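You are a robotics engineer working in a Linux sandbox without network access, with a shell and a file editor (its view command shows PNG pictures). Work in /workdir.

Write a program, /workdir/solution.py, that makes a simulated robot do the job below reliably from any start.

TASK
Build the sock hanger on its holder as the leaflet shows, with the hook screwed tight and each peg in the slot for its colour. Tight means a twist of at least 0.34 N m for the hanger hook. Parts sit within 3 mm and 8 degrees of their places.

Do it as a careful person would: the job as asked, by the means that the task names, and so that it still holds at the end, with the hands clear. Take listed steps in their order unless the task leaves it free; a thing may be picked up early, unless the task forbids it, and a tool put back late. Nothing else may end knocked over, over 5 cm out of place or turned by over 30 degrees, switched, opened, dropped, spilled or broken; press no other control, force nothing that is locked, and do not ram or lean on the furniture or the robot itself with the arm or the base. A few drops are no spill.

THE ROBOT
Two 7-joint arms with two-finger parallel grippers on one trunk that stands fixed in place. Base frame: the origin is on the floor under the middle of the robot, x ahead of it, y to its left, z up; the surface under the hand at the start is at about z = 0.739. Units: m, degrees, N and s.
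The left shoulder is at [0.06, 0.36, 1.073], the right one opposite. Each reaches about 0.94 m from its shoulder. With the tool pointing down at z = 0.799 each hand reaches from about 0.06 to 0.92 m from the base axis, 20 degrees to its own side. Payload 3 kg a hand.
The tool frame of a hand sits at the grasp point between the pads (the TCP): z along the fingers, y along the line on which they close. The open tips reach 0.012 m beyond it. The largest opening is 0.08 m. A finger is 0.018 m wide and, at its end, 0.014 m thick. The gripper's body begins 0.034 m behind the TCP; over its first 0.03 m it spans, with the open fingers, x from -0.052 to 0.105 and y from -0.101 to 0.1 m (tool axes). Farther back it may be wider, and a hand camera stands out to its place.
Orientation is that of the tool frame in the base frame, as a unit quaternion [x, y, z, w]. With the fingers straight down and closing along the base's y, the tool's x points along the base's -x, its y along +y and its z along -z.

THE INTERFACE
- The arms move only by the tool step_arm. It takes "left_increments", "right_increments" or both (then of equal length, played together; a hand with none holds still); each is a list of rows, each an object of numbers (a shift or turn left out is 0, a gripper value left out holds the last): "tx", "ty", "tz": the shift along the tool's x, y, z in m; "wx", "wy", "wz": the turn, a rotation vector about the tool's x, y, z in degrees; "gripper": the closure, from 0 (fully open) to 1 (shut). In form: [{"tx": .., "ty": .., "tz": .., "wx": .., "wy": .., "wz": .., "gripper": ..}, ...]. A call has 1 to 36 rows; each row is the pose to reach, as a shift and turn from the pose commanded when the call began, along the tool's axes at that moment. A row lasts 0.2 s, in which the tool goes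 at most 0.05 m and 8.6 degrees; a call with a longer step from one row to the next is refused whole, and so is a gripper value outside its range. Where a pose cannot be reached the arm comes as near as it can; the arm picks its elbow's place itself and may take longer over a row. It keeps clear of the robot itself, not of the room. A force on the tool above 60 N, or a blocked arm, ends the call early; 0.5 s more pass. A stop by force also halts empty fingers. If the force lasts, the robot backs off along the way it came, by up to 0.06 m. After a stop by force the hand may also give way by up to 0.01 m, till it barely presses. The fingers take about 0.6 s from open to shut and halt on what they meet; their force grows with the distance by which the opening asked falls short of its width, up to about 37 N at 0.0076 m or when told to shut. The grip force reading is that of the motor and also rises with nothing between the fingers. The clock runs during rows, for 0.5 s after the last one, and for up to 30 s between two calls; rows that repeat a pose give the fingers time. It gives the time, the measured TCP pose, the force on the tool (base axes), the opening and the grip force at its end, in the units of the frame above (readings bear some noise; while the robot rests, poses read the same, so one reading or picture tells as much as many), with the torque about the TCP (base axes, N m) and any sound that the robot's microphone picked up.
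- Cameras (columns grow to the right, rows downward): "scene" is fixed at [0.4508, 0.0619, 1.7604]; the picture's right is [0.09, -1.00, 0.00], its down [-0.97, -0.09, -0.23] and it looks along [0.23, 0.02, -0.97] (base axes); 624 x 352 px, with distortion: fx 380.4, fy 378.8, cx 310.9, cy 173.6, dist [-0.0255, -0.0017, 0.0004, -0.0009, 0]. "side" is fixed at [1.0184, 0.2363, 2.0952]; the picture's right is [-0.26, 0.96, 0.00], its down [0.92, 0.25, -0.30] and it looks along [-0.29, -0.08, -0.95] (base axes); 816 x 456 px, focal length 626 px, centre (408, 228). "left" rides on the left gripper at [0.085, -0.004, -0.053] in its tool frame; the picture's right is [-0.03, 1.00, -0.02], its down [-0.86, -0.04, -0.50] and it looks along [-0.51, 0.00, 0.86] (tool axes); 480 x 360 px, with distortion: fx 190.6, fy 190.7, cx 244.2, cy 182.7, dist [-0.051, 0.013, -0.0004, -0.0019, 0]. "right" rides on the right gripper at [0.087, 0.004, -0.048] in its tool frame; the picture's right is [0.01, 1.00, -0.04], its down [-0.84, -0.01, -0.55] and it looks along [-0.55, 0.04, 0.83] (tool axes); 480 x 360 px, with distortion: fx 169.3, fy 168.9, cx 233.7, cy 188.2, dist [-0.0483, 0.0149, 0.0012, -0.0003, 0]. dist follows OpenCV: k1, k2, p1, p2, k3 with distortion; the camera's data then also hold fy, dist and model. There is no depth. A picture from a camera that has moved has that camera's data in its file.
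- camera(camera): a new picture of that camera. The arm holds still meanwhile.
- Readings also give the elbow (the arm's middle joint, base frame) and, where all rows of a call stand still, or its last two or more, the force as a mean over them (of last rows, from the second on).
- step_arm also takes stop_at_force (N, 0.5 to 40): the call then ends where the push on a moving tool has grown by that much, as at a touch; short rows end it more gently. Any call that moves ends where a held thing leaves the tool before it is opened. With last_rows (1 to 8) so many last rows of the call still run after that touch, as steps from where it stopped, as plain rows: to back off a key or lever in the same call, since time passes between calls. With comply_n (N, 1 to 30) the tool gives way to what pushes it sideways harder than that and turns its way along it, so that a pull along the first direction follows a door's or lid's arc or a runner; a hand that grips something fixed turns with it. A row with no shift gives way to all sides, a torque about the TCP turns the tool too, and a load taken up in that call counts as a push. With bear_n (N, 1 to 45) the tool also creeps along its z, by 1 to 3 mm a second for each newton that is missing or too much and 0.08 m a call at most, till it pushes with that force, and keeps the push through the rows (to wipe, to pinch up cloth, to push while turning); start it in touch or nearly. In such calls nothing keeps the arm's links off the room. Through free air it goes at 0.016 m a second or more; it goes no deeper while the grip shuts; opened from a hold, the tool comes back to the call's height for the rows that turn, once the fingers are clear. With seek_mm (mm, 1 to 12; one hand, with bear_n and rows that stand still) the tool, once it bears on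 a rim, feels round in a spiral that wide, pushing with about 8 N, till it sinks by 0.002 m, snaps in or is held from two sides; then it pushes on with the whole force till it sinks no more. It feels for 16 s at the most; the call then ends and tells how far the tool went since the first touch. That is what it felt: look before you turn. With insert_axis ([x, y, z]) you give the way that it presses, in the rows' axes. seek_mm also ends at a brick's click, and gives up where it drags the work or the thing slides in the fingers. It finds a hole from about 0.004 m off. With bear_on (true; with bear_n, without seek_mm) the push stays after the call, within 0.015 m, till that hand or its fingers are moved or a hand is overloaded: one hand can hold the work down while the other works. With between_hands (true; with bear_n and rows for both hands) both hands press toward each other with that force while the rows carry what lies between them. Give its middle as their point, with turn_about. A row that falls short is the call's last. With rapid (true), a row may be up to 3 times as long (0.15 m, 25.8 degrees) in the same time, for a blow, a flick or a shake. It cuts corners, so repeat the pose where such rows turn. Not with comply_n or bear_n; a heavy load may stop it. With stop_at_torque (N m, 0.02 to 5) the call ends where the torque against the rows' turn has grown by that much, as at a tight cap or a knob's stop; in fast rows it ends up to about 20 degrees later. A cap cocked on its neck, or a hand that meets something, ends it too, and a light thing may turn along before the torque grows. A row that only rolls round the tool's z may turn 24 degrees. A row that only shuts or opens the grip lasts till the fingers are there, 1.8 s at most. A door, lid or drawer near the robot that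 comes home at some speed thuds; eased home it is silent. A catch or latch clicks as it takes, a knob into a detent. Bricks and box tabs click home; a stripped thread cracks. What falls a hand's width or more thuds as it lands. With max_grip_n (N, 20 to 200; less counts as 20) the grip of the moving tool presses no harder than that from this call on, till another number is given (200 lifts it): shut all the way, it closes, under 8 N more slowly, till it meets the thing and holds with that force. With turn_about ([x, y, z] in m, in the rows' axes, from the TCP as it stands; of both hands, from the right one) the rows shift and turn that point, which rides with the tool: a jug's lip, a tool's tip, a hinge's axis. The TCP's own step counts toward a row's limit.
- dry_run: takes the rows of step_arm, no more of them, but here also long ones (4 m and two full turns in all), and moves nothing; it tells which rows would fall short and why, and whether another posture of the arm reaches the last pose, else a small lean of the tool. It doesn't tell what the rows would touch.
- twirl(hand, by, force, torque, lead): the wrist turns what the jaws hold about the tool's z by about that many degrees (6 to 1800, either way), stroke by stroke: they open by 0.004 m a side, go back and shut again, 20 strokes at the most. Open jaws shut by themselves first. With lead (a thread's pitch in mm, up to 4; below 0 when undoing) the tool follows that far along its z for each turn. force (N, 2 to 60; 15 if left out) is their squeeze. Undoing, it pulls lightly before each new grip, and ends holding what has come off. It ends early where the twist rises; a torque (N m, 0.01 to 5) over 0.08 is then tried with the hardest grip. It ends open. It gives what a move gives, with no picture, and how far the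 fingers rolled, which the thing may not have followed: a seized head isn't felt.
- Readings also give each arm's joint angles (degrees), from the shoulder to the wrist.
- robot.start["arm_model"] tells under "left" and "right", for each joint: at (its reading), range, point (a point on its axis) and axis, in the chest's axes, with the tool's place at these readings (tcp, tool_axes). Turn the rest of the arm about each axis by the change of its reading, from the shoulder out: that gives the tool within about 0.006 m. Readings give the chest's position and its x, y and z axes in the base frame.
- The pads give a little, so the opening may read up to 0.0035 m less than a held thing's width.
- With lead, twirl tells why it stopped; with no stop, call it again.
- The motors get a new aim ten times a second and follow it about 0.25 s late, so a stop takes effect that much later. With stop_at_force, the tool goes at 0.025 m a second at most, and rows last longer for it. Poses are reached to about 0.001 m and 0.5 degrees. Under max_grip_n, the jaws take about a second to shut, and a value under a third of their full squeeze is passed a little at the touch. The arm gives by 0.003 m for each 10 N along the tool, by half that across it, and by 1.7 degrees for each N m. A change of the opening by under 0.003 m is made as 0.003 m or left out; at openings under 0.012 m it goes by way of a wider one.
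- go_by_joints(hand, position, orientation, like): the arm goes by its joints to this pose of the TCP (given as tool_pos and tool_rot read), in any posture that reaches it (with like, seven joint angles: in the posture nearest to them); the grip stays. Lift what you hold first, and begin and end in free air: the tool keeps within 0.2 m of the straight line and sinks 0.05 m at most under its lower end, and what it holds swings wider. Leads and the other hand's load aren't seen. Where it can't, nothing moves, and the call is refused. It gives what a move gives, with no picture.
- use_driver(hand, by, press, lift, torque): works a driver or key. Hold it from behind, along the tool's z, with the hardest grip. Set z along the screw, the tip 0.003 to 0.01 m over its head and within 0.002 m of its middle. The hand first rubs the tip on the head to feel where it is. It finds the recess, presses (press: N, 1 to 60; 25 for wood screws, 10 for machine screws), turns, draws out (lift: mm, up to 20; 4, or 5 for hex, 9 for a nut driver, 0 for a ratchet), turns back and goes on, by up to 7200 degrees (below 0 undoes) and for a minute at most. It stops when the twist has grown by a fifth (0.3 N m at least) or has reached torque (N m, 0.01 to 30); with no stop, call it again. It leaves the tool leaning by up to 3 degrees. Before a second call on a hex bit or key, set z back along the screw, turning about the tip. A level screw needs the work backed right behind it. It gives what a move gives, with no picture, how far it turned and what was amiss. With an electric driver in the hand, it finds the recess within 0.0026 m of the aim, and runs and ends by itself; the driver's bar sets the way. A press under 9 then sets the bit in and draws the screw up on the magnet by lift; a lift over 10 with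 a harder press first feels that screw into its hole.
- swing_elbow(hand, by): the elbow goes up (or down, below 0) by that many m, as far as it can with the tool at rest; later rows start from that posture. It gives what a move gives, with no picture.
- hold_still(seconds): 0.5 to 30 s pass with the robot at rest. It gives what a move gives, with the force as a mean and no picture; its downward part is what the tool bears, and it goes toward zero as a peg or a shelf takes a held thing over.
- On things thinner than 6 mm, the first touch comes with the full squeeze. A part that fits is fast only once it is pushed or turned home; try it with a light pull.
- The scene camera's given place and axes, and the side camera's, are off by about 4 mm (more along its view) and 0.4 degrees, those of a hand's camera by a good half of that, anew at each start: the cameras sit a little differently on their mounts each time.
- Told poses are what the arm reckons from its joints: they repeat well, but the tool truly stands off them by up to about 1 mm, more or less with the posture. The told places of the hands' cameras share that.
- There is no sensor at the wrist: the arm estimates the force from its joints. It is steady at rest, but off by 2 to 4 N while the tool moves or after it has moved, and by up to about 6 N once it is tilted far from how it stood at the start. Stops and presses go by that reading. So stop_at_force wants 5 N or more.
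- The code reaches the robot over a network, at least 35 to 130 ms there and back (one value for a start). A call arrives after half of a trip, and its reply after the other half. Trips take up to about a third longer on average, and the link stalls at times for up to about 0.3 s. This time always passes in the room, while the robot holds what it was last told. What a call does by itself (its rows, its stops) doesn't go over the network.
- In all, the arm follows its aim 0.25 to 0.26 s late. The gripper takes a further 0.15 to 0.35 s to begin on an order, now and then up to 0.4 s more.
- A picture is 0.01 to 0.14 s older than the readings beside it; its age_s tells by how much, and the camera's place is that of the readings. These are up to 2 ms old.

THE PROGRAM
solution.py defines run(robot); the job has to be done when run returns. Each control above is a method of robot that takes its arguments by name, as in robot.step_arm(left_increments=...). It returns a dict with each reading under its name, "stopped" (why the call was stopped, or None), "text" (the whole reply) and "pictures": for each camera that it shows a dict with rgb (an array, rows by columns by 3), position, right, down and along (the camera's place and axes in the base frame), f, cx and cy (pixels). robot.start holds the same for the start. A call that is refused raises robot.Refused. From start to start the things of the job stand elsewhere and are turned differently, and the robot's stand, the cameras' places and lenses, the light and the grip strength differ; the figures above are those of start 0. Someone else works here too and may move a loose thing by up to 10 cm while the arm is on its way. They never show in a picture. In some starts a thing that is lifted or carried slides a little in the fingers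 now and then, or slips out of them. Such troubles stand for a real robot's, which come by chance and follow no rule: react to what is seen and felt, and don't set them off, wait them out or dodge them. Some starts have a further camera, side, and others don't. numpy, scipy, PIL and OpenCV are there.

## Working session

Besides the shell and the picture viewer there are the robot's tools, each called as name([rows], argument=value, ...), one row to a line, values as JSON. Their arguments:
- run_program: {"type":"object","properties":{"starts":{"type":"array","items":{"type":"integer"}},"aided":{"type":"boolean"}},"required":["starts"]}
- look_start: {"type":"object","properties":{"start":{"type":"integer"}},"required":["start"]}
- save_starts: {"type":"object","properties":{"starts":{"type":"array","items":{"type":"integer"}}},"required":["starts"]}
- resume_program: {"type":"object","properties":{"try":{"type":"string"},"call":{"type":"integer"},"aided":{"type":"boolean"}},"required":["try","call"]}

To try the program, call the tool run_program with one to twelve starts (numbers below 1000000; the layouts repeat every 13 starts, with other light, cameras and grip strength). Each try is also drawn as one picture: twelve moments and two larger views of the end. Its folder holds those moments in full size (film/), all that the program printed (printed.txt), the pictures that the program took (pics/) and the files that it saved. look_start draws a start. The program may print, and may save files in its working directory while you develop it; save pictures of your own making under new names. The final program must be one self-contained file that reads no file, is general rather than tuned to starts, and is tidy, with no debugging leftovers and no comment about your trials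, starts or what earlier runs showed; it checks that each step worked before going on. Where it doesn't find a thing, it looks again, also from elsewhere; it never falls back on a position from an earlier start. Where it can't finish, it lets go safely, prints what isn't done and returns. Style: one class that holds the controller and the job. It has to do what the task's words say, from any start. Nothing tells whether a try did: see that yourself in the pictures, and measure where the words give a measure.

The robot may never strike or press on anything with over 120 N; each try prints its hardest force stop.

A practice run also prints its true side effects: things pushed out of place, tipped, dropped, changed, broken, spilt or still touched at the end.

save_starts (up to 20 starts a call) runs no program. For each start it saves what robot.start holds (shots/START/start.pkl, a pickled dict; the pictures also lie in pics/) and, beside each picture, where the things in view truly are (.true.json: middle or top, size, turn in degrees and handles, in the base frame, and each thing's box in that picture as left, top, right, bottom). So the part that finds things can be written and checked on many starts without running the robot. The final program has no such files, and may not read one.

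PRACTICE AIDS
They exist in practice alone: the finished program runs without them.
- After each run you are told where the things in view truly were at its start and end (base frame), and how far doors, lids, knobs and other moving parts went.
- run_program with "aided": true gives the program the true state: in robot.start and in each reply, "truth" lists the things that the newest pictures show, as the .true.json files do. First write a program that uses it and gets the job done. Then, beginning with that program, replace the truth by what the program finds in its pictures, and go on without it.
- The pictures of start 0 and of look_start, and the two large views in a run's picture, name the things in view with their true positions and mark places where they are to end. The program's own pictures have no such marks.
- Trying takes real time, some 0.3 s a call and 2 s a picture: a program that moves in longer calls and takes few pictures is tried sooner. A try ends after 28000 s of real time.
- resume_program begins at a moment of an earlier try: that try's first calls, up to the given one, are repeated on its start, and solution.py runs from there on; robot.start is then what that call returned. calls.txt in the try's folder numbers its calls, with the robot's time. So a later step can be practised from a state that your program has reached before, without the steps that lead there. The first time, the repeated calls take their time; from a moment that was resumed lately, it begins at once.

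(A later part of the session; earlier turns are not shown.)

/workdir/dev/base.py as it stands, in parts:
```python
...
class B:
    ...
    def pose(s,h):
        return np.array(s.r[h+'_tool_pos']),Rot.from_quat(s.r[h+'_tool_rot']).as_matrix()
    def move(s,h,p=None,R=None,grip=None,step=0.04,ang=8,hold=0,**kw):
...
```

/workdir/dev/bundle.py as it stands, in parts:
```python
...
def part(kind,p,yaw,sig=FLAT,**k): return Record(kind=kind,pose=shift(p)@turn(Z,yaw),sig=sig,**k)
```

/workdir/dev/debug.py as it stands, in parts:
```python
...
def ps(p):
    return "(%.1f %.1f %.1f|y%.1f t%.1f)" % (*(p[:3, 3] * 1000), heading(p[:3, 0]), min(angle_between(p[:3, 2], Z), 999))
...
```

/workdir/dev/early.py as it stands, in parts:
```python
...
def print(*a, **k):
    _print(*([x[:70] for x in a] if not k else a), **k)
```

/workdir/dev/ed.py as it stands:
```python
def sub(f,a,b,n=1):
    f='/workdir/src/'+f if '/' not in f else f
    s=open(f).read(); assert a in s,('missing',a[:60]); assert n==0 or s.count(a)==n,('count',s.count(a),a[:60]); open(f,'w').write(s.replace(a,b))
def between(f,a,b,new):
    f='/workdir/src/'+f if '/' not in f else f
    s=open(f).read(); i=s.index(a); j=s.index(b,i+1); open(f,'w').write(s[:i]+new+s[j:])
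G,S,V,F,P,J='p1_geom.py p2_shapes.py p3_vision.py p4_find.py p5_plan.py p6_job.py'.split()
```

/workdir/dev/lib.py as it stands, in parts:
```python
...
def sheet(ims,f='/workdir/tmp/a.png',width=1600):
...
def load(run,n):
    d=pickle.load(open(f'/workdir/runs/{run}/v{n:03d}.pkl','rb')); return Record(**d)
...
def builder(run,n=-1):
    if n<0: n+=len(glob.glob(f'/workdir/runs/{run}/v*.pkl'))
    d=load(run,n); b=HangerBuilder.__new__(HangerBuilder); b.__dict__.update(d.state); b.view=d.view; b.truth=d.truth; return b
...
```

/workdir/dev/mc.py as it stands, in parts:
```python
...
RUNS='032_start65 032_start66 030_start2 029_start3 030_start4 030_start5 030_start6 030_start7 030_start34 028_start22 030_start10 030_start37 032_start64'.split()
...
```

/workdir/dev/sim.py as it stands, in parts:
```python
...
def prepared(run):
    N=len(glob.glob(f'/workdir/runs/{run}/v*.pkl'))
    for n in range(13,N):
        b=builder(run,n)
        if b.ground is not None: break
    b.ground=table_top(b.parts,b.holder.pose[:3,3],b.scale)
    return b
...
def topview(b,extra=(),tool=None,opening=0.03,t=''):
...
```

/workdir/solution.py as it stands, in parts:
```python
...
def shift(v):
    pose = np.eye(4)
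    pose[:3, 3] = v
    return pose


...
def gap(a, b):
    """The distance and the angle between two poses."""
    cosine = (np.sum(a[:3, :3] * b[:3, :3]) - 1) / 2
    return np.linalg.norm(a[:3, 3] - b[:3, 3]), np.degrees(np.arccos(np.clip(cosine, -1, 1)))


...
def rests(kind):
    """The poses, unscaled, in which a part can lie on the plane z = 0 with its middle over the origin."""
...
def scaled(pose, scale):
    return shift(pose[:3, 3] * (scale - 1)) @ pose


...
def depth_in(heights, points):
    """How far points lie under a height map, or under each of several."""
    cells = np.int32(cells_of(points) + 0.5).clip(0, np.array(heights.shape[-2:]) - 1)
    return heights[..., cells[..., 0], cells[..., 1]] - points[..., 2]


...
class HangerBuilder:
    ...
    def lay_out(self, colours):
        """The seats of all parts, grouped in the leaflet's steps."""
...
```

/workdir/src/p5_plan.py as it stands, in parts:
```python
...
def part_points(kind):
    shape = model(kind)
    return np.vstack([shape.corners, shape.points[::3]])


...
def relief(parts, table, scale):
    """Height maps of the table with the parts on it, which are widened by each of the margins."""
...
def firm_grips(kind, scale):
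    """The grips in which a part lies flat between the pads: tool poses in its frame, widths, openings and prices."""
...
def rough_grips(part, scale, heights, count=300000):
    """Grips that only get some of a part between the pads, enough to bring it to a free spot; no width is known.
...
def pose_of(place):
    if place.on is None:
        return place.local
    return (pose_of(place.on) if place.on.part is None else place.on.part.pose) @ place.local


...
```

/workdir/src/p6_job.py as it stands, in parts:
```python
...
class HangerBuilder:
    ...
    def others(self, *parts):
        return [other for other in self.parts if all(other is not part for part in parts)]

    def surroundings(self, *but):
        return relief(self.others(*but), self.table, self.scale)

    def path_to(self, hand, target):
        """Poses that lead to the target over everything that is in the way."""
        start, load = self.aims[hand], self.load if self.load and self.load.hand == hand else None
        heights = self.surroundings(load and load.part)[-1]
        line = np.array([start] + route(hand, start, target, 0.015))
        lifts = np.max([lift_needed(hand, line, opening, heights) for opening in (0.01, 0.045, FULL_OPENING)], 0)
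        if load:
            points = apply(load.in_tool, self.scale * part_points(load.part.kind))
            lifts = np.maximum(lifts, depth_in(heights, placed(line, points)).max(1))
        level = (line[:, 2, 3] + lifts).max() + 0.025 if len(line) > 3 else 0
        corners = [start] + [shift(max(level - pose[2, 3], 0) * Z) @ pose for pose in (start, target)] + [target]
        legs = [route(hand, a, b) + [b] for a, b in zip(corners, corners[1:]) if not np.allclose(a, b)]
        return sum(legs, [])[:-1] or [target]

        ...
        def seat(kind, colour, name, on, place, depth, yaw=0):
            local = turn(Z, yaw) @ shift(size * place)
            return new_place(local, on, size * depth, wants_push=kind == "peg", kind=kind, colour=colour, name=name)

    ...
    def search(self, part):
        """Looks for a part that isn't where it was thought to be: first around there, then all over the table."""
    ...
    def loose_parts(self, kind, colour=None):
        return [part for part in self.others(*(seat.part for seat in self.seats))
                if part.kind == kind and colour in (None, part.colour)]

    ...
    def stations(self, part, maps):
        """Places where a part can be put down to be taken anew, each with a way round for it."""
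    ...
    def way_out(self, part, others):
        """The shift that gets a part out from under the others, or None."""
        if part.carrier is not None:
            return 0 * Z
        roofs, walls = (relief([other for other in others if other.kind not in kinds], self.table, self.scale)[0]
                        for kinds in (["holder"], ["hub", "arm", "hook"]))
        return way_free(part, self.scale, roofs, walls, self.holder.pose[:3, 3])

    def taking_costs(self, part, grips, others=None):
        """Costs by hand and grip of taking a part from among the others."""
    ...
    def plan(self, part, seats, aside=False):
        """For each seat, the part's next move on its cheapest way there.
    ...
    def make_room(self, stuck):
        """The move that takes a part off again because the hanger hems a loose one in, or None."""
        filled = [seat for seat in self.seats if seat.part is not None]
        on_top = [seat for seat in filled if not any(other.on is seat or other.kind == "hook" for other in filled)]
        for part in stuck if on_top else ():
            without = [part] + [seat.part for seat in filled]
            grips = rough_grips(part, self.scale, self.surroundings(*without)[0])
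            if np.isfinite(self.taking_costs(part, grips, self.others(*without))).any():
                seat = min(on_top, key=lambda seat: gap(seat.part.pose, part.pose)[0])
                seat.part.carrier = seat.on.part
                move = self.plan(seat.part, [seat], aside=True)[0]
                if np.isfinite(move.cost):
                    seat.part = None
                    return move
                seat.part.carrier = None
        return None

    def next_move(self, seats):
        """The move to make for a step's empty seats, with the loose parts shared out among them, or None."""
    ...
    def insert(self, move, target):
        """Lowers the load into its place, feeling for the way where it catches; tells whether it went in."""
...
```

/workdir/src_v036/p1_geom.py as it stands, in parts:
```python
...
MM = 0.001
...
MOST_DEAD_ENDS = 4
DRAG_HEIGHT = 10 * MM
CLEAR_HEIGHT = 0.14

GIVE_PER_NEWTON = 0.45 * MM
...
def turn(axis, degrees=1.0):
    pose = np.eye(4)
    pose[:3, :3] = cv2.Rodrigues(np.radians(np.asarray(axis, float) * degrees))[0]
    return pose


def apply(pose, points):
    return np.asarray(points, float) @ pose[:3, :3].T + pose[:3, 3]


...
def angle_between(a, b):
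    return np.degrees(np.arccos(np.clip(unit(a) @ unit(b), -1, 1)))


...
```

View /workdir/tmp/a.png

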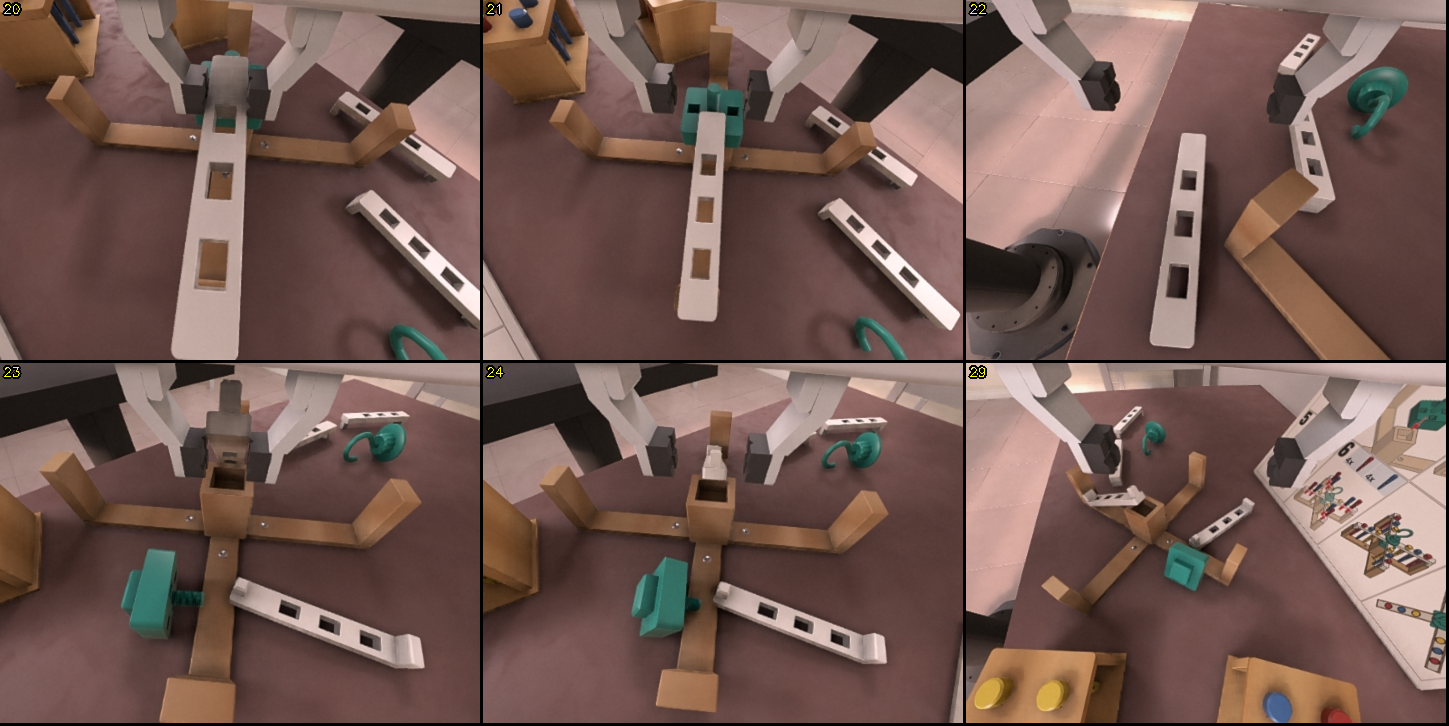

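```bash
cd /workdir && dev/ln 037_start89 205 256 190
```

```text
 #66 r 20r g80 [ 779.4 -192.5 917.3] F [-1.7, -1.4, 0.0] Tz -0.11 w79.9/0 t152 
 #67 r 5r g80 [837. -75.6 880.7] F [-0.3, 0.8, 0.4] Tz -0.09 w79.9/0 t154 
 #68 r 11r {'saf': 12} [837.1 -75.7 829.7] F [1.7, 0.1, 2.1] Tz 0.17 w79.9/0 t157 
 PIC 19 right
 refit arm 0.99 n166 /14 d [ 0.1 -0.3 0. ] [-0. 0. -0.] (870.4 -65.1 740.6|y18.4 t0.0) TRUE d[ 0.6 1.1 -0.8] y18.0 t0
 #70 r 1r g36 [837.3 -75.9 830. ] F [1.8, 0.0, 2.1] Tz 0.18 w35.8/0 t159 
 #71 r 2r [837.7 -76.2 810. ] F [-0.2, -1.3, -1.0] Tz 0.07 w35.8/0 t160 
 #72 r 9r {'saf': 9} [837.4 -76.4 769.4] F [0.0, 0.4, -0.1] Tz 0.09 w35.8/0 t162 
 #73 r 1r g0 [837.7 -76.5 769.1] F [-1.0, -0.7, 1.2] Tz 0.04 w20.2/35 t164 
 #74 r 3r [837.3 -76.5 793.6] F [-1.1, 0.0, -0.5] Tz -0.14 w20.2/35 t165 
 travel right (764.4 -41.6 856.6|y42.8 t170.0)
 #75 r 11r [764.4 -40.8 856.8] F [-0.8, -1.1, -1.0] Tz 0.09 w20.2/35 t168 
 PIC 20 right
 held arm 0.97 n139 /1 d [-0.1 0.3 -0.4] [-0.3 0.2 0.4] (789.7 -16.8 828.2|y43.2 t0.4) TRUE d[ 0.3 0.8 -0.4] y44.0 t1
 refit hub 0.88 n14 /3 d [-1. -0.4 -0. ] [ 0. 0. -0.1] (729.2 -73.5 791.1|y42.7 t0.0) TRUE d[ 0.8 0.5 -0.4] y43.0 t0
 #77 r 2r [762.9 -42.4 856.9] F [0.6, 0.6, 0.2] Tz -0.05 w20.2/35 t169 
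 =aim (763.2 -42.3 836.5|y42.3 t169.6) 
 work_in right (763.2 -42.3 836.5|y42.3 t169.6)
 #78 r 4r {'saf': 7} [762.8 -42.1 841.1] F [0.3, -0.2, 1.0] Tz 0.33 w20.2/35 t170 
 #79 r 6r {'saf': 7} [763.1 -42.2 835.7] F [-0.1, -0.1, 1.1] Tz 0.12 w20.2/35 t172 STOP r6 force
 bear_down right (763.2 -42.3 836.5|y42.3 t169.6) 0
 =bear_down False 
 =press True 
 =work_in True 
 =insert True 
 =deliver True 
 #80 r 1r g36 [763.1 -42.2 835.7] F [-0.1, -0.1, 0.8] Tz 0.14 w36.2/0 t173 
 #81 r 4r [763.4 -42.7 880.7] F [-1.1, 0.2, -1.0] Tz -0.15 w36.2/0 t175 
 PIC 21 right
 height_in_place arm/white(788.7 -18.6 807.1|y42.6 t0.3) arm 1 view21
 refit hub 0.98 n114 /3 d [-0.1 -0.6 0. ] [-0. 0. 0.4] (729.1 -74.1 791.1|y43.0 t0.0) TRUE d[ 0.9 1.1 -0.4] y43.0 t0
 refit arm 0.98 n162 /1 d [ 0.1 -0. 0.6] [ 0.2 -0.3 0.5] (788.9 -18.6 807.7|y43.1 t0.2) TRUE d[ 0.2 1.5 -0.9] y43.0 t0
 =height_in_place -0.0004406 
 =sits True 
=advance None cpu3.5
advance [4]
```

```bash
cd /workdir && python - <<'EOF'
import re,glob,collections
n=0
for f in sorted(glob.glob('runs/0[2-3]*/log.txt')):
    grip=None
    for i,l in enumerate(open(f)):
        m=re.search(r'=next_move move.*grip\((\S+) (\S+) (\S+)\|',l)
        if m: grip=m[1]
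        m=re.search(r'held (\w+) ([\d.]+) n(\d+) /(\d+) d \[(.*?)\] \[(.*?)\](.*)',l)
        if m:
            n+=1
            d=[float(x) for x in m[5].split()]; r=[float(x) for x in m[6].split()]
            if float(m[2])<0.7 or max(map(abs,r))>3.5 or max(map(abs,d))>4: print(f[5:16],i+1,m[1],m[2],m[4],'grip',grip,d,r,m[7][-30:])
print(n)
EOF
sed -n '/^def measure_held/,/^def /p' src/p4_find.py
```

```text
020_start10 636 arm 0.63 45 grip 10.1 [3.2, 3.0, 2.1] [-0.2, 0.3, -0.0] UE d[ 8.4  6.9 -2.6] y40.0 t14
020_start10 642 arm 0.53 45 grip 10.1 [-0.1, -0.4, 1.1] [0.4, -0.5, 0.0] UE d[ 9.2  8.  -3.7] y40.0 t16
020_start3/ 412 arm 0.53 45 grip -20.6 [-0.9, -0.0, 1.0] [0.1, 0.0, -0.0] UE d[-0.6  0.2 -1.2] y134.0 t0
023_start16 1167 peg 0.77 1 grip 0.0 [-0.5, -0.2, -0.8] [0.7, -0.5, 3.9] RUE d[-1.5 -1.3 -0.4] y48.0 t0
023_start18 859 peg 0.74 8 grip 0.0 [-1.3, -0.0, -5.9] [0.5, -0.7, -0.1] TRUE d[2.2 0.2 5.5] y-135.0 t0
023_start18 1203 peg 0.71 1 grip 0.0 [0.4, 0.3, -0.7] [0.5, 1.1, 4.7] UE d[-0.4  0.  -1.5] y-46.0 t0
023_start23 360 arm 0.85 14 grip 25.2 [1.6, -1.7, -5.2] [-5.4, -4.9, -0.0] UE d[-0.6  1.  -1.2] y-48.0 t7
023_start23 1270 peg 0.80 11 grip 0.0 [-1.2, 0.8, 1.0] [4.6, 5.7, 2.6] UE d[ 4.5 -3.3 -2.8] y-49.0 t0
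023_start23 1308 peg 0.67 45 grip 0.0 [2.7, -2.3, 0.3] [-7.7, -9.8, -1.0] E d[-0.2  0.7 -0.7] y-50.0 t11
023_start24 1021 peg 0.73 11 grip 0.0 [1.7, -1.7, 0.8] [-6.0, -3.1, 2.4] UE d[-3.   4.8 -1.5] y110.0 t0
024_start12 1350 peg 0.67 1 grip 0.0 [0.8, 0.4, -1.2] [0.2, -0.7, 0.0] E d[-0.5 -0.9 -0.1] y-129.0 t0
024_start17 1458 peg 0.31 1 grip 0.0 [-0.0, 0.0, -0.0] [0.0, 0.0, -0.0] UE d[13.3 -3.5  3.4] y74.0 t20
024_start17 1716 peg 0.41 1 grip 0.0 [0.0, 0.0, -0.0] [0.0, -0.0, -0.0] 96.8  -33.6 -120.5] y-69.0 t87
024_start17 1733 peg 0.32 1 grip 0.0 [-0.0, 0.0, -0.0] [-0.0, 0.0, -0.0] 97.1  -34.4 -122. ] y-69.0 t87
024_start24 576 hook 0.69 45 grip 0.0 [0.5, 0.4, 0.8] [0.2, 0.5, -0.1] 30.2 -72.6 850.9|y162.9 t0.8) 
024_start24 837 peg 0.69 1 grip 0.0 [0.1, 0.4, 0.6] [0.6, 0.1, 0.0] UE d[ 0.6  0.2 -1.3] y-48.0 t0
024_start24 1079 peg 0.44 1 grip 0.0 [-0.0, 0.0, 0.0] [-0.0, -0.0, -0.0] UE d[-1.1  0.5 -0.4] y-66.0 t0
024_start24 1094 peg 0.53 1 grip 0.0 [0.3, 0.1, -0.9] [-0.6, -0.5, 0.0] UE d[-0.3  0.3  0.6] y-65.0 t1
024_start24 1109 peg 0.57 1 grip 0.0 [0.1, 0.3, 0.5] [-0.7, -0.7, -0.0] UE d[-0.7  0.2 -0.1] y-64.0 t1
024_start24 1128 peg 0.62 1 grip 0.0 [-0.6, 0.1, -1.2] [0.2, -0.0, -0.0] RUE d[ 1.6  3.2 -0. ] y61.0 t7
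024_start24 1146 peg 0.47 1 grip 0.0 [-0.0, 0.0, -0.0] [-0.0, 0.0, 0.0]  TRUE d[3.6 7.  2.2] y63.0 t14
024_start6/ 927 peg 0.67 1 grip 0.0 [0.4, 0.4, 1.1] [0.6, -0.2, -0.0] RUE d[ 0.5  0.5 -1.7] y45.0 t0
025_start29 574 hook 0.92 1 grip 0.0 [2.3, 0.5, 2.9] [0.9, -3.7, 0.0] 22.9 73.4 850.2|y-166.0 t3.8) 
025_start31 286 arm 0.93 3 grip -19.4 [-0.8, -0.8, -5.0] [-3.0, 3.2, 0.0] RUE d[-0.2  0.   2.4] y43.0 t5
026_start12 331 arm 0.72 10 grip -20.8 [-3.1, -4.4, -7.2] [-9.3, 8.3, -0.1] UE d[-0.5  1.4 -2.5] y48.0 t13
026_start34 241 arm 0.69 45 grip -19.8 [-0.1, -0.4, 0.6] [-0.1, -0.1, 0.1] UE d[-0.2  0.9 -0.6] y142.0 t0
028_start33 316 arm 0.83 19 grip -19.7 [-2.4, -3.6, -5.6] [-6.7, 5.4, -0.1] RUE d[ 0.9  1.5 -0.6] y51.0 t9
028_start34 237 arm 0.67 45 grip -19.8 [0.3, 0.3, 1.1] [-0.1, -0.2, 0.0] UE d[-0.2  1.1 -0.7] y141.0 t0
030_start2/ 508 arm 0.78 3 grip -19.8 [0.7, -0.9, -4.4] [-1.9, -2.3, 0.0] UE d[ 0.7 -0.6  0.1] y140.0 t5
030_start34 239 arm 0.65 45 grip -19.8 [0.3, -0.1, 0.1] [-0.2, -0.3, 0.1] UE d[-0.4  1.6 -0.5] y142.0 t1
030_start4/ 159 hub 0.89 3 grip 0.0 [-0.2, 0.2, -7.0] [0.8, -0.7, 0.0] UE d[ 0.4 -0.   0.1] y140.0 t1
034_start81 307 arm 0.66 45 grip -5.1 [0.2, 0.0, -0.4] [-0.1, -0.1, 0.1] UE d[-1.3  0.2 -0.8] y134.0 t0
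034_start87 288 hub 0.48 45 grip -13.7 [0.0, 0.0, 0.0] [0.0, 0.0, 0.0] d[  5.1   5.  -11.3] y40.0 t14
034_start87 317 hub 0.96 9 grip -13.7 [3.3, 2.9, -8.6] [-3.1, 3.7, 0.0] ) TRUE d[0.4 0.4 1.1] y40.0 t5
037_start89 285 arm 0.39 45 grip -34.7 [0.0, 0.0, 0.0] [-0.0, -0.0, 0.0] -66.   71.2 -19.2] y133.0 t140
037_start89 974 hub 0.52 45 grip 0.0 [-9.8, 10.4, -8.4] [13.6, 12.5, -0.0] E d[ 7.6 -9.8 -9.1] y132.0 t16
037_start89 980 hub 0.69 45 grip 0.0 [9.0, -10.8, -2.7] [-2.4, -2.2, -0.0] UE d[ 1.2 -1.8 -0.8] y132.0 t5
999
def measure_held(part, view, scale, others):
    """The pose in the tool of a part between the fingers; it may have slid or turned on the pads."""
    best = 0.45, part.pose
    for x, z, pitch in sorted(product((0, -6, 6), (0, -4, 5), (0, -10, 10, -20, 20)), key=np.linalg.norm):
        trial = new_part(part.kind, view.tool @ shift(MM * (x * X + z * Z)) @ turn(Y, pitch) @ inverse(view.tool) @ part.pose)
        result = fit([trial], [view], scale, (1.5, 0.5, 1.5, 0.05, 3, 0.1), (6, 4, 3, 2, 2), others, view.tool)
        if result.share > best[0] + 0.05:
            best = result.share, trial.pose
        if best[0] > 0.7:
            break
    return inverse(view.tool) @ best[1]


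def best_sheet(poses, views, matches, scale):
```

```bash
cd /workdir && python - <<'EOF'
import re,glob,numpy as np
runs=0
for f in sorted(glob.glob('runs/0[1-3]*/log.txt')):
    t=[l.strip() for l in open(f)]
    if not any(l.startswith('survey') for l in t[:5]): continue
    runs+=1
    for i,l in enumerate(t):
        if l.startswith('search') and t[i-1].startswith('=confirm False'):
            m=re.match(r'search (\w+)/\w+\((\S+) (\S+) (\S+)\|y(\S+) t(\S+)\)',l)
            if not m: continue
            for k in t[i+1:i+200]:
                q=re.match(r'take_note (\w+)/\w+\((\S+) (\S+) (\S+)\|y(\S+) t(\S+)\)',k)
                if q:
                    a=np.array([float(m[2]),float(m[3])]); b=np.array([float(q[2]),float(q[3])])
                    r=lambda p:min(np.hypot(p[0]-60,p[1]-s*360) for s in (1,-1))
                    if np.linalg.norm(a-b)>12: print(f[5:16],i+1,m[1],a,(b-a).round(),'%.0f'%np.linalg.norm(a-b),'r %.0f->%.0f'%(r(a),r(b)),'tilt',m[6],q[6])
                    break
                if k.startswith('=search'): print(f[5:16],i+1,m[1],k); break
print(runs)
EOF
```

```text
020_start1/ 476 arm [627.8 232. ] [-32.  29.] 43 r 582->545 tilt 89.4 0.0
020_start10 190 arm [918.5 138.9] [-16. -16.] 23 r 887->875 tilt 0.0 0.0
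020_start10 260 arm [901.1 123.3] [28. -4.] 28 r 874->902 tilt 0.0 0.0
020_start5/ 291 arm [741.   68.6] [53.  1.] 53 r 741->789 tilt 3.6 43.0
020_start5/ 745 arm [657.8 -13.4] [388. 292.] 486 r 691->989 tilt 90.0 87.8
020_start5/ 951 arm [695.5 260. ] [-41.  68.] 79 r 643->596 tilt 90.0 0.0
020_start7/ 403 arm [641.  145.8] [-13.  10.] 16 r 619->603 tilt 0.0 179.7
020_start9/ 1124 peg =search True cpu3.7
020_start9/ 1252 peg =search True cpu3.0
023_start16 122 hub [835.2 515.5] [-79. -48.] 92 r 791->704 tilt 0.0 0.0
023_start18 421 hook [740. 180.] [-1. 14.] 15 r 703->699 tilt 0.0 0.0
023_start20 143 hook [880.  195.2] [ 35. -27.] 44 r 836->876 tilt 94.1 107.6
023_start22 231 arm [858.2 -45.8] [-15.  13.] 20 r 858->849 tilt 0.0 0.0
023_start23 217 arm [916.6 140.6] [37.  0.] 37 r 884->920 tilt 0.0 0.0
023_start24 471 hook [620. -70.] [-12.  13.] 18 r 631->627 tilt 0.0 0.0
024_start10 224 arm [918.1 138.5] [-13. -16.] 21 r 886->878 tilt 0.0 0.0
024_start12 120 hub [ 782.4 -117.4] [-14. -27.] 30 r 762->741 tilt 0.0 0.0
024_start17 1589 peg =search True
024_start20 147 hook [880.2 195.2] [21. -8.] 23 r 837->859 tilt 94.2 107.2
024_start20 586 hook [720. 290.] [89. 34.] 95 r 664->750 tilt 0.0 0.0
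025_start30 156 hub [623.8 378.2] [ 96. -22.] 99 r 564->660 tilt 0.0 0.0
025_start34 237 arm [843.3 492.2] [70. -3.] 70 r 794->863 tilt 0.0 0.0
026_start34 348 arm [575.3 397.3] [ -2. -86.] 86 r 517->516 tilt 0.0 178.7
028_start17 414 arm [640.4 260.7] [ 8. 69.] 69 r 589->589 tilt 0.0 0.0
028_start22 592 hook [699.6 289.9] [ 41. -29.] 50 r 643->688 tilt 94.1 107.6
028_start22 718 hook [720.  70.] [124.  -3.] 124 r 721->837 tilt 0.0 0.0
028_start24 513 hook [620. -70.] [-12.  15.] 19 r 631->627 tilt 0.0 0.0
029_start1/ 116 hub [570.3   5.9] [-2. 60.] 60 r 621->588 tilt 0.0 0.0
029_start10 251 arm [919.8 126.9] [ -6. -16.] 17 r 891->889 tilt 0.0 0.0
029_start2/ 1439 arm [702.7  87. ] [-45.  49.] 67 r 698->638 tilt 6.7 3.6
029_start2/ 1874 arm [701.5 216.7] [ 69. -49.] 85 r 657->736 tilt 5.2 3.9
029_start2/ 1943 arm [704.4 193.9] [  81. -138.] 160 r 665->787 tilt 0.0 3.9
029_start2/ 2060 arm [733.3 129.6] [-62. -90.] 109 r 712->691 tilt 16.6 3.9
029_start5/ 458 hook [740. 180.] [ 4. 19.] 20 r 703->703 tilt 0.0 0.0
030_start10 272 arm [917.3 127.7] [ -8. -18.] 20 r 888->886 tilt 0.0 0.0
030_start10 423 hub [759.5 236.1] [-70. -17.] 73 r 710->645 tilt 0.0 0.0
030_start12 538 arm [884.  368.1] [  8. -74.] 75 r 824->834 tilt 0.0 0.0
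030_start37 285 arm [588.5  45.4] [  5. -90.] 90 r 615->620 tilt 0.0 0.0
030_start37 588 hook [620. -70.] [-9. 12.] 15 r 631->628 tilt 0.0 0.0
030_start5/ 459 hook [740. 180.] [ 0. 14.] 14 r 703->700 tilt 0.0 0.0
032_start59 1103 peg [658.6 -62.8] [-43. -14.] 45 r 668->624 tilt 0.0 0.0
032_start59 1402 peg =search True cpu3.2
032_start59 2136 peg [ 583.4 -105.8] [42. 18.] 46 r 582->628 tilt 0.0 0.0
032_start62 226 arm [918.3 139. ] [-37. -11.] 38 r 886->854 tilt 0.0 88.3
032_start63 542 hook [620. -70.] [-7. 12.] 14 r 631->630 tilt 0.0 0.0
032_start64 528 arm [881.  368.5] [66. 60.] 89 r 821->889 tilt 0.0 0.0
032_start66 407 hook [889. 268.] [ 46. -16.] 49 r 834->881 tilt 93.7 107.0
033_start70 182 arm [788.3 279.1] [-87. -17.] 88 r 733->649 tilt 0.0 0.0
033_start74 341 arm [894.4 -52.3] [ 48. -20.] 52 r 889->928 tilt 0.0 0.0
034_start85 203 hub [537.6 442.5] [ 30. -44.] 54 r 485->510 tilt 0.0 0.0
034_start89 968 hook [620. -70.] [-7. 16.] 17 r 631->632 tilt 0.0 0.0
036_start59 549 hook [720. 290.] [ 1. 16.] 16 r 664->663 tilt 0.0 0.0
036_start89 513 hook [620. -70.] [-6. 11.] 13 r 631->631 tilt 0.0 0.0
037_start59 548 hook [720. 290.] [ 2. 15.] 15 r 664->664 tilt 0.0 0.0
037_start87 286 hub [900.1 149.5] [73. 30.] 78 r 866->931 tilt 0.0 0.0
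037_start89 1528 hub [780. 270.] [51. 15.] 53 r 726->775 tilt 0.0 0.0
037_start89 2418 hub [780. 270.] [-4. 19.] 19 r 726->719 tilt 0.0 0.0
037_start89 3338 hub [780. 270.] [ 17. 103.] 105 r 726->737 tilt 0.0 84.3
112
```

```bash
cd /workdir/dev && ls ../runs | grep -E "^03[234]_" | tr '\n' ' ' && cat > /workdir/tmp/t.py <<'EOF'
exec(open('/workdir/dev/lib.py').read())
seen={}
for r in sorted(glob.glob('/workdir/runs/03[234]_*')):
    seen[int(r.split('start')[1])%13]=r.split('/')[-1]
rng=np.random.default_rng(0); allf=[]
for k in sorted(seen):
    b=builder(seen[k],14); out=[]
    for p in b.parts:
        if p.kind in('hub','arm','hook'):
            pts=apply(p.pose,b.scale*part_points(p.kind))[::5]
            a=rng.uniform(0,2*np.pi,400); d=rng.uniform(.05,.1,400)[:,None]*np.c_[np.cos(a),np.sin(a)]
            r=np.min([np.linalg.norm(pts[None,:,:2]+d[:,None]-(0.06,s*0.36),axis=2).min(1) for s in(1,-1)],0)
            r0=np.min([np.linalg.norm(pts[:,:2]-(0.06,s*0.36),axis=1).min() for s in(1,-1)])
            f=(r>0.885).mean(); allf.append(f); out.append('%s %.0f %.0f%%'%(p.kind[:2],1000*r0,100*f))
    print(k,seen[k],out)
print(np.mean(allf))
EOF
OMP_NUM_THREADS=1 python /workdir/tmp/t.py
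```

```text
032_start54 032_start59 032_start62 032_start63 032_start64 032_start65 032_start66 032_start67 033_start68 033_start69 033_start70 033_start71 033_start72 033_start73 033_start74 033_start75 033_start76 033_start88 034_start77 034_start78 034_start79 034_start80 034_start81 034_start82 034_start83 034_start84 034_start85 034_start86 034_start87 034_start89 0 034_start78 ['hu 670 0%', 'ho 646 0%', 'ar 601 0%', 'ar 719 0%', 'ar 441 0%', 'ar 582 0%']
1 034_start79 ['hu 591 0%', 'ho 820 12%', 'ar 648 0%', 'ar 483 0%', 'ar 490 0%', 'ar 711 0%']
2 034_start80 ['hu 857 35%', 'ho 531 0%', 'ar 708 0%', 'ar 628 0%', 'ar 574 0%', 'ar 469 0%']
3 034_start81 ['hu 761 0%', 'ho 818 14%', 'ar 544 0%', 'ar 541 0%', 'ar 701 0%', 'ar 760 0%']
4 034_start82 ['hu 533 0%', 'ho 716 0%', 'ar 744 0%', 'ar 645 0%', 'ar 487 0%', 'ar 719 0%']
5 034_start83 ['hu 567 0%', 'ho 794 2%', 'ar 662 0%', 'ar 686 0%', 'ar 552 0%', 'ar 692 0%']
6 034_start84 ['hu 759 0%', 'ho 592 0%', 'ar 648 0%', 'ar 652 0%', 'ar 484 0%', 'ar 766 0%']
7 034_start85 ['hu 460 0%', 'ho 813 10%', 'ar 591 0%', 'ar 770 0%', 'ar 578 0%', 'ar 665 0%']
8 034_start86 ['hu 580 0%', 'ho 771 0%', 'ar 467 0%', 'ar 494 0%', 'ar 721 0%', 'ar 737 0%']
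9 034_start87 ['hu 834 28%', 'ho 620 0%', 'ar 677 0%', 'ar 666 0%', 'ar 520 0%', 'ar 827 17%']
10 033_start88 ['hu 678 0%', 'ho 573 0%', 'ar 574 0%', 'ar 854 37%', 'ar 528 0%', 'ar 768 0%']
11 034_start89 ['hu 806 6%', 'ho 718 0%', 'ar 647 0%', 'ar 580 0%', 'ar 619 0%', 'ar 793 1%']
12 034_start77 ['hu 734 0%', 'ho 673 0%', 'ar 537 0%', 'ar 778 0%', 'ar 666 0%', 'ar 752 0%']
0.02096153846153846
```

```bash
cd /workdir && cat dev/sim.py | head -60; cat > tmp/e.py <<'EOF'
exec(open('/workdir/dev/ed.py').read())
sub(J,'''            grips = rough_grips(part, self.scale, self.surroundings(*without)[0])
            if np.isfinite(self.taking_costs(part, grips, self.others(*without))).any():
''','''            grips = rough_grips(part, self.scale, self.surroundings(*without)[0])
            if self.taking_costs(part, grips, self.others(*without)).min(initial=np.inf) + 5 < \\
                    self.taking_costs(part, grips).min(initial=np.inf):
''')
sub(J,'''            points = apply(load.in_tool, self.scale * part_points(load.part.kind))
''','''            points = np.vstack([apply(turn(Y, droop) @ load.in_tool, self.scale * part_points(load.part.kind))
                                for droop in (0, -DROOP, DROOP)])
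''')
sub(G,"DRAG_HEIGHT = 10 * MM\n","DRAG_HEIGHT = 10 * MM\nDROOP = 20.0\n")
sub(F,"product((0, -6, 6), (0, -4, 5), (0, -10, 10, -20, 20))","product((0, -6, 6), (0, -4, 5, 10), (0, -10, 10, -20, 20))")
EOF
grep -c "DROOP" src/p1_geom.py
```

```text
"""teleport simulation of the planner: sim.py STEPS RUN... | sim.py STEPS rand FIRST COUNT"""
from lib import *
def prepared(run):
    N=len(glob.glob(f'/workdir/runs/{run}/v*.pkl'))
    for n in range(13,N):
        b=builder(run,n)
        if b.ground is not None: break
    b.ground=table_top(b.parts,b.holder.pose[:3,3],b.scale)
    return b
def random_layout(seed):
    r=np.random.default_rng(seed); U=r.uniform
    b=HangerBuilder.__new__(HangerBuilder); b.table=U(.728,.75); b.scale=U(.96,1.04); b.failed_moves=[]; b.lost=[]
    F=shift((U(.69,.75),U(-.11,.17),b.table))@turn(Z,U(-8,8))
    b.holder=new_part('holder',F@turn(Z,45+U(-8,8)))
    b.leaflet=new_part('leaflet',F@shift((U(.19,.3),U(0,.1),0))@turn(Z,U(-4,4))@turn(Y,30))
    b.parts=[b.holder,b.leaflet]
    def free(p,m=1):
        pts=apply(p.pose,b.scale*part_points(p.kind)); return depth_in(relief(b.parts,b.table,b.scale)[m],pts).max()<0.5*MM
    for dx,yaw in ((.11,U(-35,35)),(-.09,U(-15,15))):
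        for k in range(99):
            p=new_part('rack',F@shift((dx+U(-.03,.03),U(-.29,-.19),0))@turn(Z,90+yaw))
            if free(p): break
        b.parts+=[p]+[new_part('peg',pl,c,p) for pl,c in zip(rack_places(p.pose,b.scale),r.permutation(list(PEG_TINTS)*2))]
    for kind in ['hub','hook']+['arm']*4:
        rest=[x for x in rests(kind) if (x[2,2]>.999 if kind!='hook' else abs(x[2,0])>.9)]
        while True:
            p=new_part(kind,F@shift((U(-.19,.2),U(-.09,.44),0))@turn(Z,U(0,360))@scaled(rest[r.integers(len(rest))],b.scale),'white' if kind=='arm' else 'teal')
            if free(p,0) and apply(inverse(F)@p.pose,part_points(kind))[:,0].min()>-.21 and np.linalg.norm(middle_of(p,1)[:2]-SHOULDER[:2])<0.87: break
        b.parts.append(p)
    b.ground=np.zeros(np.int32(cells_of(AREA[1])),np.uint8)
    cv2.fillConvexPoly(b.ground,cv2.convexHull(np.int32(cells_of(apply(F,[(x,y,0) for x in (-.17,.3) for y in (-.58,.58)]))[:,::-1])),1)
    return b
def play(b,last=3,verbose=True):
    steps=b.lay_out(['yellow','blue','red']); b.seats=sum(steps,[]); out=[]; t=time.time(); ok=True
    for seats in steps[:last]:
        for _ in range(12):
            empty=[s for s in seats if s.part is None]
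            if not empty: break
            m=b.next_move(empty)
            if m is None: break
            w=b.way_out(m.part,b.others(m.part)); m.part.pose=pose_of(m.place); m.part.carrier=None
            if m.place.on is not None:
                m.place.part=m.part
                if m.part.kind=='peg': m.part.carrier=m.place.on.part
            out.append('%s%s%s%.0f%s'%(m.part.kind[:2],m.hand[0].upper(),'~' if m.rough else '',m.cost,('' if hasattr(m.place,'name') else '>')+('x' if w.any() else '')))
        if any(s.part is None for s in seats):
            ok=False; out.append('FAIL '+' '.join(ps(p.pose) for p in b.others(*[s.part for s in b.seats]) if p.kind in ('hub','arm','hook'))); break
    print(' '.join(out),'[%.0fs]'%(time.time()-t),flush=True); return ok
def topview(b,extra=(),tool=None,opening=0.03,t=''):
    h=relief(b.parts+list(extra),b.table,b.scale)[0]-b.table
    im=cv2.applyColorMap(np.uint8(np.clip(h/0.12,0,1)*255),cv2.COLORMAP_TURBO)[...,::-1].copy(); im[h<1e-3]=40; im[(h<1e-3)&(b.ground==0)]=0
    for s in (1,-1):
        for r in (796,880): cv2.circle(im,tuple(np.int32(cells_of(SHOULDER*(1,s,1))[::-1]).tolist()),r,(90,90,160))
    if tool is not None:
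        p,sp,_=hand_points(); p=apply(tool,p+np.outer(sp*opening,Y))
        for c in np.int32(cells_of(p)): cv2.circle(im,(int(c[1]),int(c[0])),1,(255,255,255),-1)
    return label(cv2.resize(im[60:660][::-1,::-1],None,fx=.27,fy=.27,interpolation=cv2.INTER_AREA),t)
if __name__=='__main__':
    if sys.argv[2]=='rand':
        for s in range(int(sys.argv[3]),int(sys.argv[3])+int(sys.argv[4])):
0
```

```bash
cd /workdir && cat > tmp/e.py <<'EOF'
exec(open('/workdir/dev/ed.py').read())
sub(J,'''            without = [part] + [seat.part for seat in filled]
            grips = rough_grips(part, self.scale, self.surroundings(*without)[0])
            if np.isfinite(self.taking_costs(part, grips, self.others(*without))).any():
''','''            rest = self.others(part, *(seat.part for seat in filled))
            grips = rough_grips(part, self.scale, relief(rest, self.table, self.scale)[0])
            now, cleared = (self.taking_costs(part, grips, others).min(initial=np.inf) for others in (None, rest))
            if now > cleared + 5:
''')
sub(J,'''            points = apply(load.in_tool, self.scale * part_points(load.part.kind))
''','''            points = np.vstack([apply(turn(Y, droop) @ load.in_tool, self.scale * part_points(load.part.kind))
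                                for droop in (0, -DROOP, DROOP)])
''')
sub(G,"DRAG_HEIGHT = 10 * MM\n","DRAG_HEIGHT = 10 * MM\nDROOP = 20.0\n")
sub(F,"product((0, -6, 6), (0, -4, 5), (0, -10, 10, -20, 20))","product((0, -6, 6), (0, -4, 5, 10), (0, -10, 10, -20, 20))")
EOF
python tmp/e.py; dev/ln 037_start89 715 726 120; cd dev; cat > ../tmp/t.py <<'EOF'
import sys; sys.path.insert(0,'/workdir/dev')
from sim import *
b=builder('037_start89',58)
print([ (s.name,s.part is not None) for s in b.seats[:6]])
empty=b.seats[1:5]
for p in b.loose_parts('arm'):
    print(ps(p.pose),[round(m.cost,1) for m in b.plan(p,empty)], len(b.stations(p,b.surroundings(p))))
p=[p for p in b.loose_parts('arm') if p.pose[2,2]<-0.9][0]
print(sorted(set((round(s.local[0,3],2),round(s.local[1,3],2),round(angle_between(s.local[:3,2],Z))) for s,w in b.stations(p,b.surroundings(p)))))
print(b.taking_costs(p,firm_grips('arm',b.scale)).min(), b.way_out(p,b.others(p)))
sheet([cv2.resize(topview(b),None,fx=2,fy=2)])
EOF
rm -f ../tmp/a.png; OMP_NUM_THREADS=1 python ../tmp/t.py
```

```text
 #235 r 1r g80 [703. -73.7 960.9] F [1.2, 0.2, -1.4] Tz -0.12 w79.7/0 t529 
 PIC 57 right
 refit holder 0.93 n305 /3 d [1.2 0. 0. ] [-0. -0. 0.1] (729.7 -73.4 740.6|y42.3 t0.0) 
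 refit hub 0.92 n200 /3 d [ 1.3 -0. 0. ] [-0. -0. 0.1] (730.0 -73.4 791.1|y42.3 t0.0) TRUE d[-1. 0.4 -0.4] y132.0 t0
advance [4]
 make_room [arm/white(666.0 -464.7 763.3|y102.5 t179.2)]
 =make_room move[10.7 left hub/teal(730.0 -73.4 791.1|y42.3 t0.0) grip(0.0 13.9 27.2|y90.0 t180.0) end(780.0 270.0 740.6
 =next_move move[10.7 left hub/teal(730.0 -73.4 791.1|y42.3 t0.0) grip(0.0 13.9 27.2|y90.0 t180.0) end(780.0 270.0 740.6
[('hub', False), ('arm 1', False), ('arm 2', False), ('arm 3', False), ('arm 4', False), ('hook', False)]
(687.5 130.9 740.6|y-95.1 t0.0) [np.float64(6.2), np.float64(0.9), np.float64(1.6), np.float64(4.6)] 8
(730.0 310.0 740.6|y60.0 t0.0) [np.float64(6.7), np.float64(0.0), np.float64(2.0), np.float64(8.2)] 28
(730.0 -524.1 810.5|y-90.0 t90.0) [np.float64(8.5), np.float64(8.5), np.float64(10.5), np.float64(9.1)] 18
(666.0 -464.7 763.3|y102.5 t179.2) [inf, inf, inf, inf] 27
[(np.float64(0.65), np.float64(-0.46), 90), (np.float64(0.66), np.float64(-0.49), 90), (np.float64(0.66), np.float64(-0.47), 0), (np.float64(0.66), np.float64(-0.47), 180), (np.float64(0.66), np.float64(-0.45), 90), (np.float64(0.67), np.float64(-0.48), 90), (np.float64(0.67), np.float64(-0.46), 90), (np.float64(0.68), np.float64(-0.47), 90), (np.float64(0.71), np.float64(-0.32), 0), (np.float64(0.71), np.float64(-0.32), 180), (np.float64(0.73), np.float64(-0.21), 90), (np.float64(0.74), np.float64(-0.24), 90), (np.float64(0.74), np.float64(-0.22), 0), (np.float64(0.74), np.float64(-0.22), 180), (np.float64(0.74), np.float64(-0.2), 90), (np.float64(0.75), np.float64(-0.23), 90), (np.float64(0.76), np.float64(-0.22), 90)]
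inf [-0. -0.  0.]
```

View /workdir/tmp/a.png

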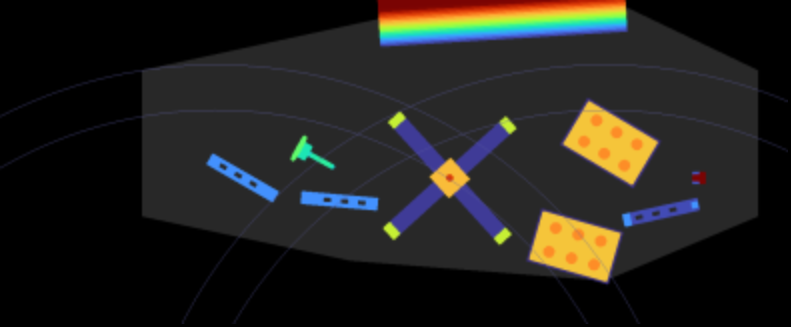

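```bash
cd /workdir/dev; grep -n "DROOP\|cleared" ../src/*.py | cut -c1-150; cat > ../tmp/t.py <<'EOF'
import sys; sys.path.insert(0,'/workdir/dev')
from sim import *
def go_on(b,last=6):
    out=[]
    for _ in range(20):
        steps=[b.seats[:1],b.seats[1:5],b.seats[5:6]]
        op=[s for s in steps if any(x.part is None for x in s)]
        if not op: break
        m=b.next_move([s for s in op[0] if s.part is None])
        if m is None: out.append('FAIL'); break
        m.part.pose=pose_of(m.place); m.part.carrier=None
        if m.place.on is not None: m.place.part=m.part
        out.append('%s%s%s%.0f%s'%(m.part.kind[:2],m.hand[0].upper(),'~' if m.rough else '',m.cost,('' if hasattr(m.place,'name') else '>')))
    print(' '.join(out))
b=builder('037_start89',57); print([(s.name,s.part is not None) for s in b.seats[:6]]); go_on(b)
EOF
OMP_NUM_THREADS=1 python ../tmp/t.py; head -30 mc.py
```

```text
../src/p1_geom.py:44:DROOP = 20.0
../src/p6_job.py:125:                                for droop in (0, -DROOP, DROOP)])
../src/p6_job.py:439:            now, cleared = (self.taking_costs(part, grips, others).min(initial=np.inf) for others in (None, rest))
../src/p6_job.py:440:            if now > cleared + 5:
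[('hub', True), ('arm 1', False), ('arm 2', False), ('arm 3', False), ('arm 4', False), ('hook', False)]
arR8 arL1 arL0 arR32> arR16> arR0 hoL15> hoR0
"""mc.py KIND FIRST COUNT : can a dropped part be planned for?"""
from sim import *
RUNS='032_start65 032_start66 030_start2 029_start3 030_start4 030_start5 030_start6 030_start7 030_start34 028_start22 030_start10 030_start37 032_start64'.split()
def dropped(seed):
    r=np.random.default_rng(seed); b=prepared(RUNS[seed%13]); b.seats=sum(b.lay_out(['yellow','blue','red']),[])
    n=r.integers(6,18); order=list(range(6))+list(6+r.permutation(4))+list(10+r.permutation(4))+list(14+r.permutation(4))
    for k in order[:n+1]:
        s=b.seats[k]; loose=[p for p in b.others(*[x.part for x in b.seats]) if (p.kind,p.colour)==(s.kind,s.colour)]
        p=loose[r.integers(len(loose))]
        if k==order[n]: break
        p.pose=pose_of(s); s.part=p; p.carrier=s.on.part if p.kind=='peg' else None
    a,c=p.pose[:3,3].copy(),pose_of(s)[:3,3]; p.carrier=None
    H=relief([x for x in b.parts if x.kind in('holder','rack','leaflet')],b.table,b.scale)[0]
    while True:
        at=a+r.uniform()*(c-a)+r.normal(0,.035,3); at[2]=b.table
        rest=[x for x in rests('peg') if abs(x[2,2])<.5]
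        p.pose=shift(at)@turn(Z,r.uniform(0,360))@scaled(rest[r.integers(len(rest))],b.scale)
        if depth_in(H,apply(p.pose,b.scale*part_points('peg'))).max()<1*MM and depth_in(b.ground,at*(1,1,0))>0: break
    return b,p,s
if __name__=='__main__':
  for seed in (range(int(sys.argv[1]),int(sys.argv[1])+int(sys.argv[2])) if len(sys.argv)==3 else map(int,sys.argv[1:])):
    b,p,s=dropped(seed); t=time.process_time()
    m=b.plan(p,[s])[0]
    print('%d:%s%.0f'%(seed,'~' if getattr(m,'rough',0) else '',m.cost),end=' ',flush=True)
```

```bash
cd /workdir/dev; cat > room.py <<'EOF'
"""room.py FIRST COUNT: an arm dropped into the holder, with some arms on"""
from sim import *
from mc import RUNS
def go_on(b):
    out=[]
    for _ in range(20):
        steps=[b.seats[:1],b.seats[1:5]]
        op=[s for s in steps if any(x.part is None for x in s)]
        if not op: break
        m=b.next_move([s for s in op[0] if s.part is None])
        if m is None: out.append('FAIL'); break
        m.part.pose=pose_of(m.place); m.part.carrier=None
        if m.place.on is not None: m.place.part=m.part
        out.append('%s%s%s%.0f%s'%(m.part.kind[:2],m.hand[0].upper(),'~' if m.rough else '',m.cost,('' if hasattr(m.place,'name') else '>')))
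    else: out.append('LOOP')
    return ' '.join(out)
def dropped(seed):
    r=np.random.default_rng(seed); b=prepared(RUNS[seed%13]); b.seats=sum(b.lay_out(['yellow','blue','red']),[])
    n=r.integers(1,5); order=[0]+list(1+r.permutation(4))
    for k in order[:n+1]:
        s=b.seats[k]; loose=[p for p in b.others(*[x.part for x in b.seats]) if p.kind==s.kind]
        p=min(loose,key=lambda p:gap(p.pose,b.holder.pose)[0])
        if k==order[n]: break
        p.pose=pose_of(s); s.part=p
    H=relief([x for x in b.others(p,*[s.part for s in b.seats])],b.table,b.scale)[0]
    while True:
        at=b.holder.pose[:3,3]+r.normal(0,.06,3); at[2]=b.table
        rest=[x for x in rests('arm') if abs(x[2,0])<.5]
        p.pose=shift(at)@turn(Z,r.uniform(0,360))@scaled(rest[r.integers(len(rest))],b.scale)
        if depth_in(H,apply(p.pose,b.scale*part_points('arm'))).max()<1*MM and depth_in(b.ground,at*(1,1,0))>0: break
    return b,p,n
if __name__=='__main__':
    for seed in range(int(sys.argv[1]),int(sys.argv[1])+int(sys.argv[2])):
        b,p,n=dropped(seed); s=ps(p.pose); t=time.process_time()
        print(seed,n,s,go_on(b),'[%.0f]'%(time.process_time()-t),flush=True)
EOF
OMP_NUM_THREADS=1 nohup python room.py 0 40 > ../tmp/room.txt 2>&1 &
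cd /workdir; cat src/p*.py dev/debug.py > solution.py; python -c "import solution"
```

```text
(no output)
```

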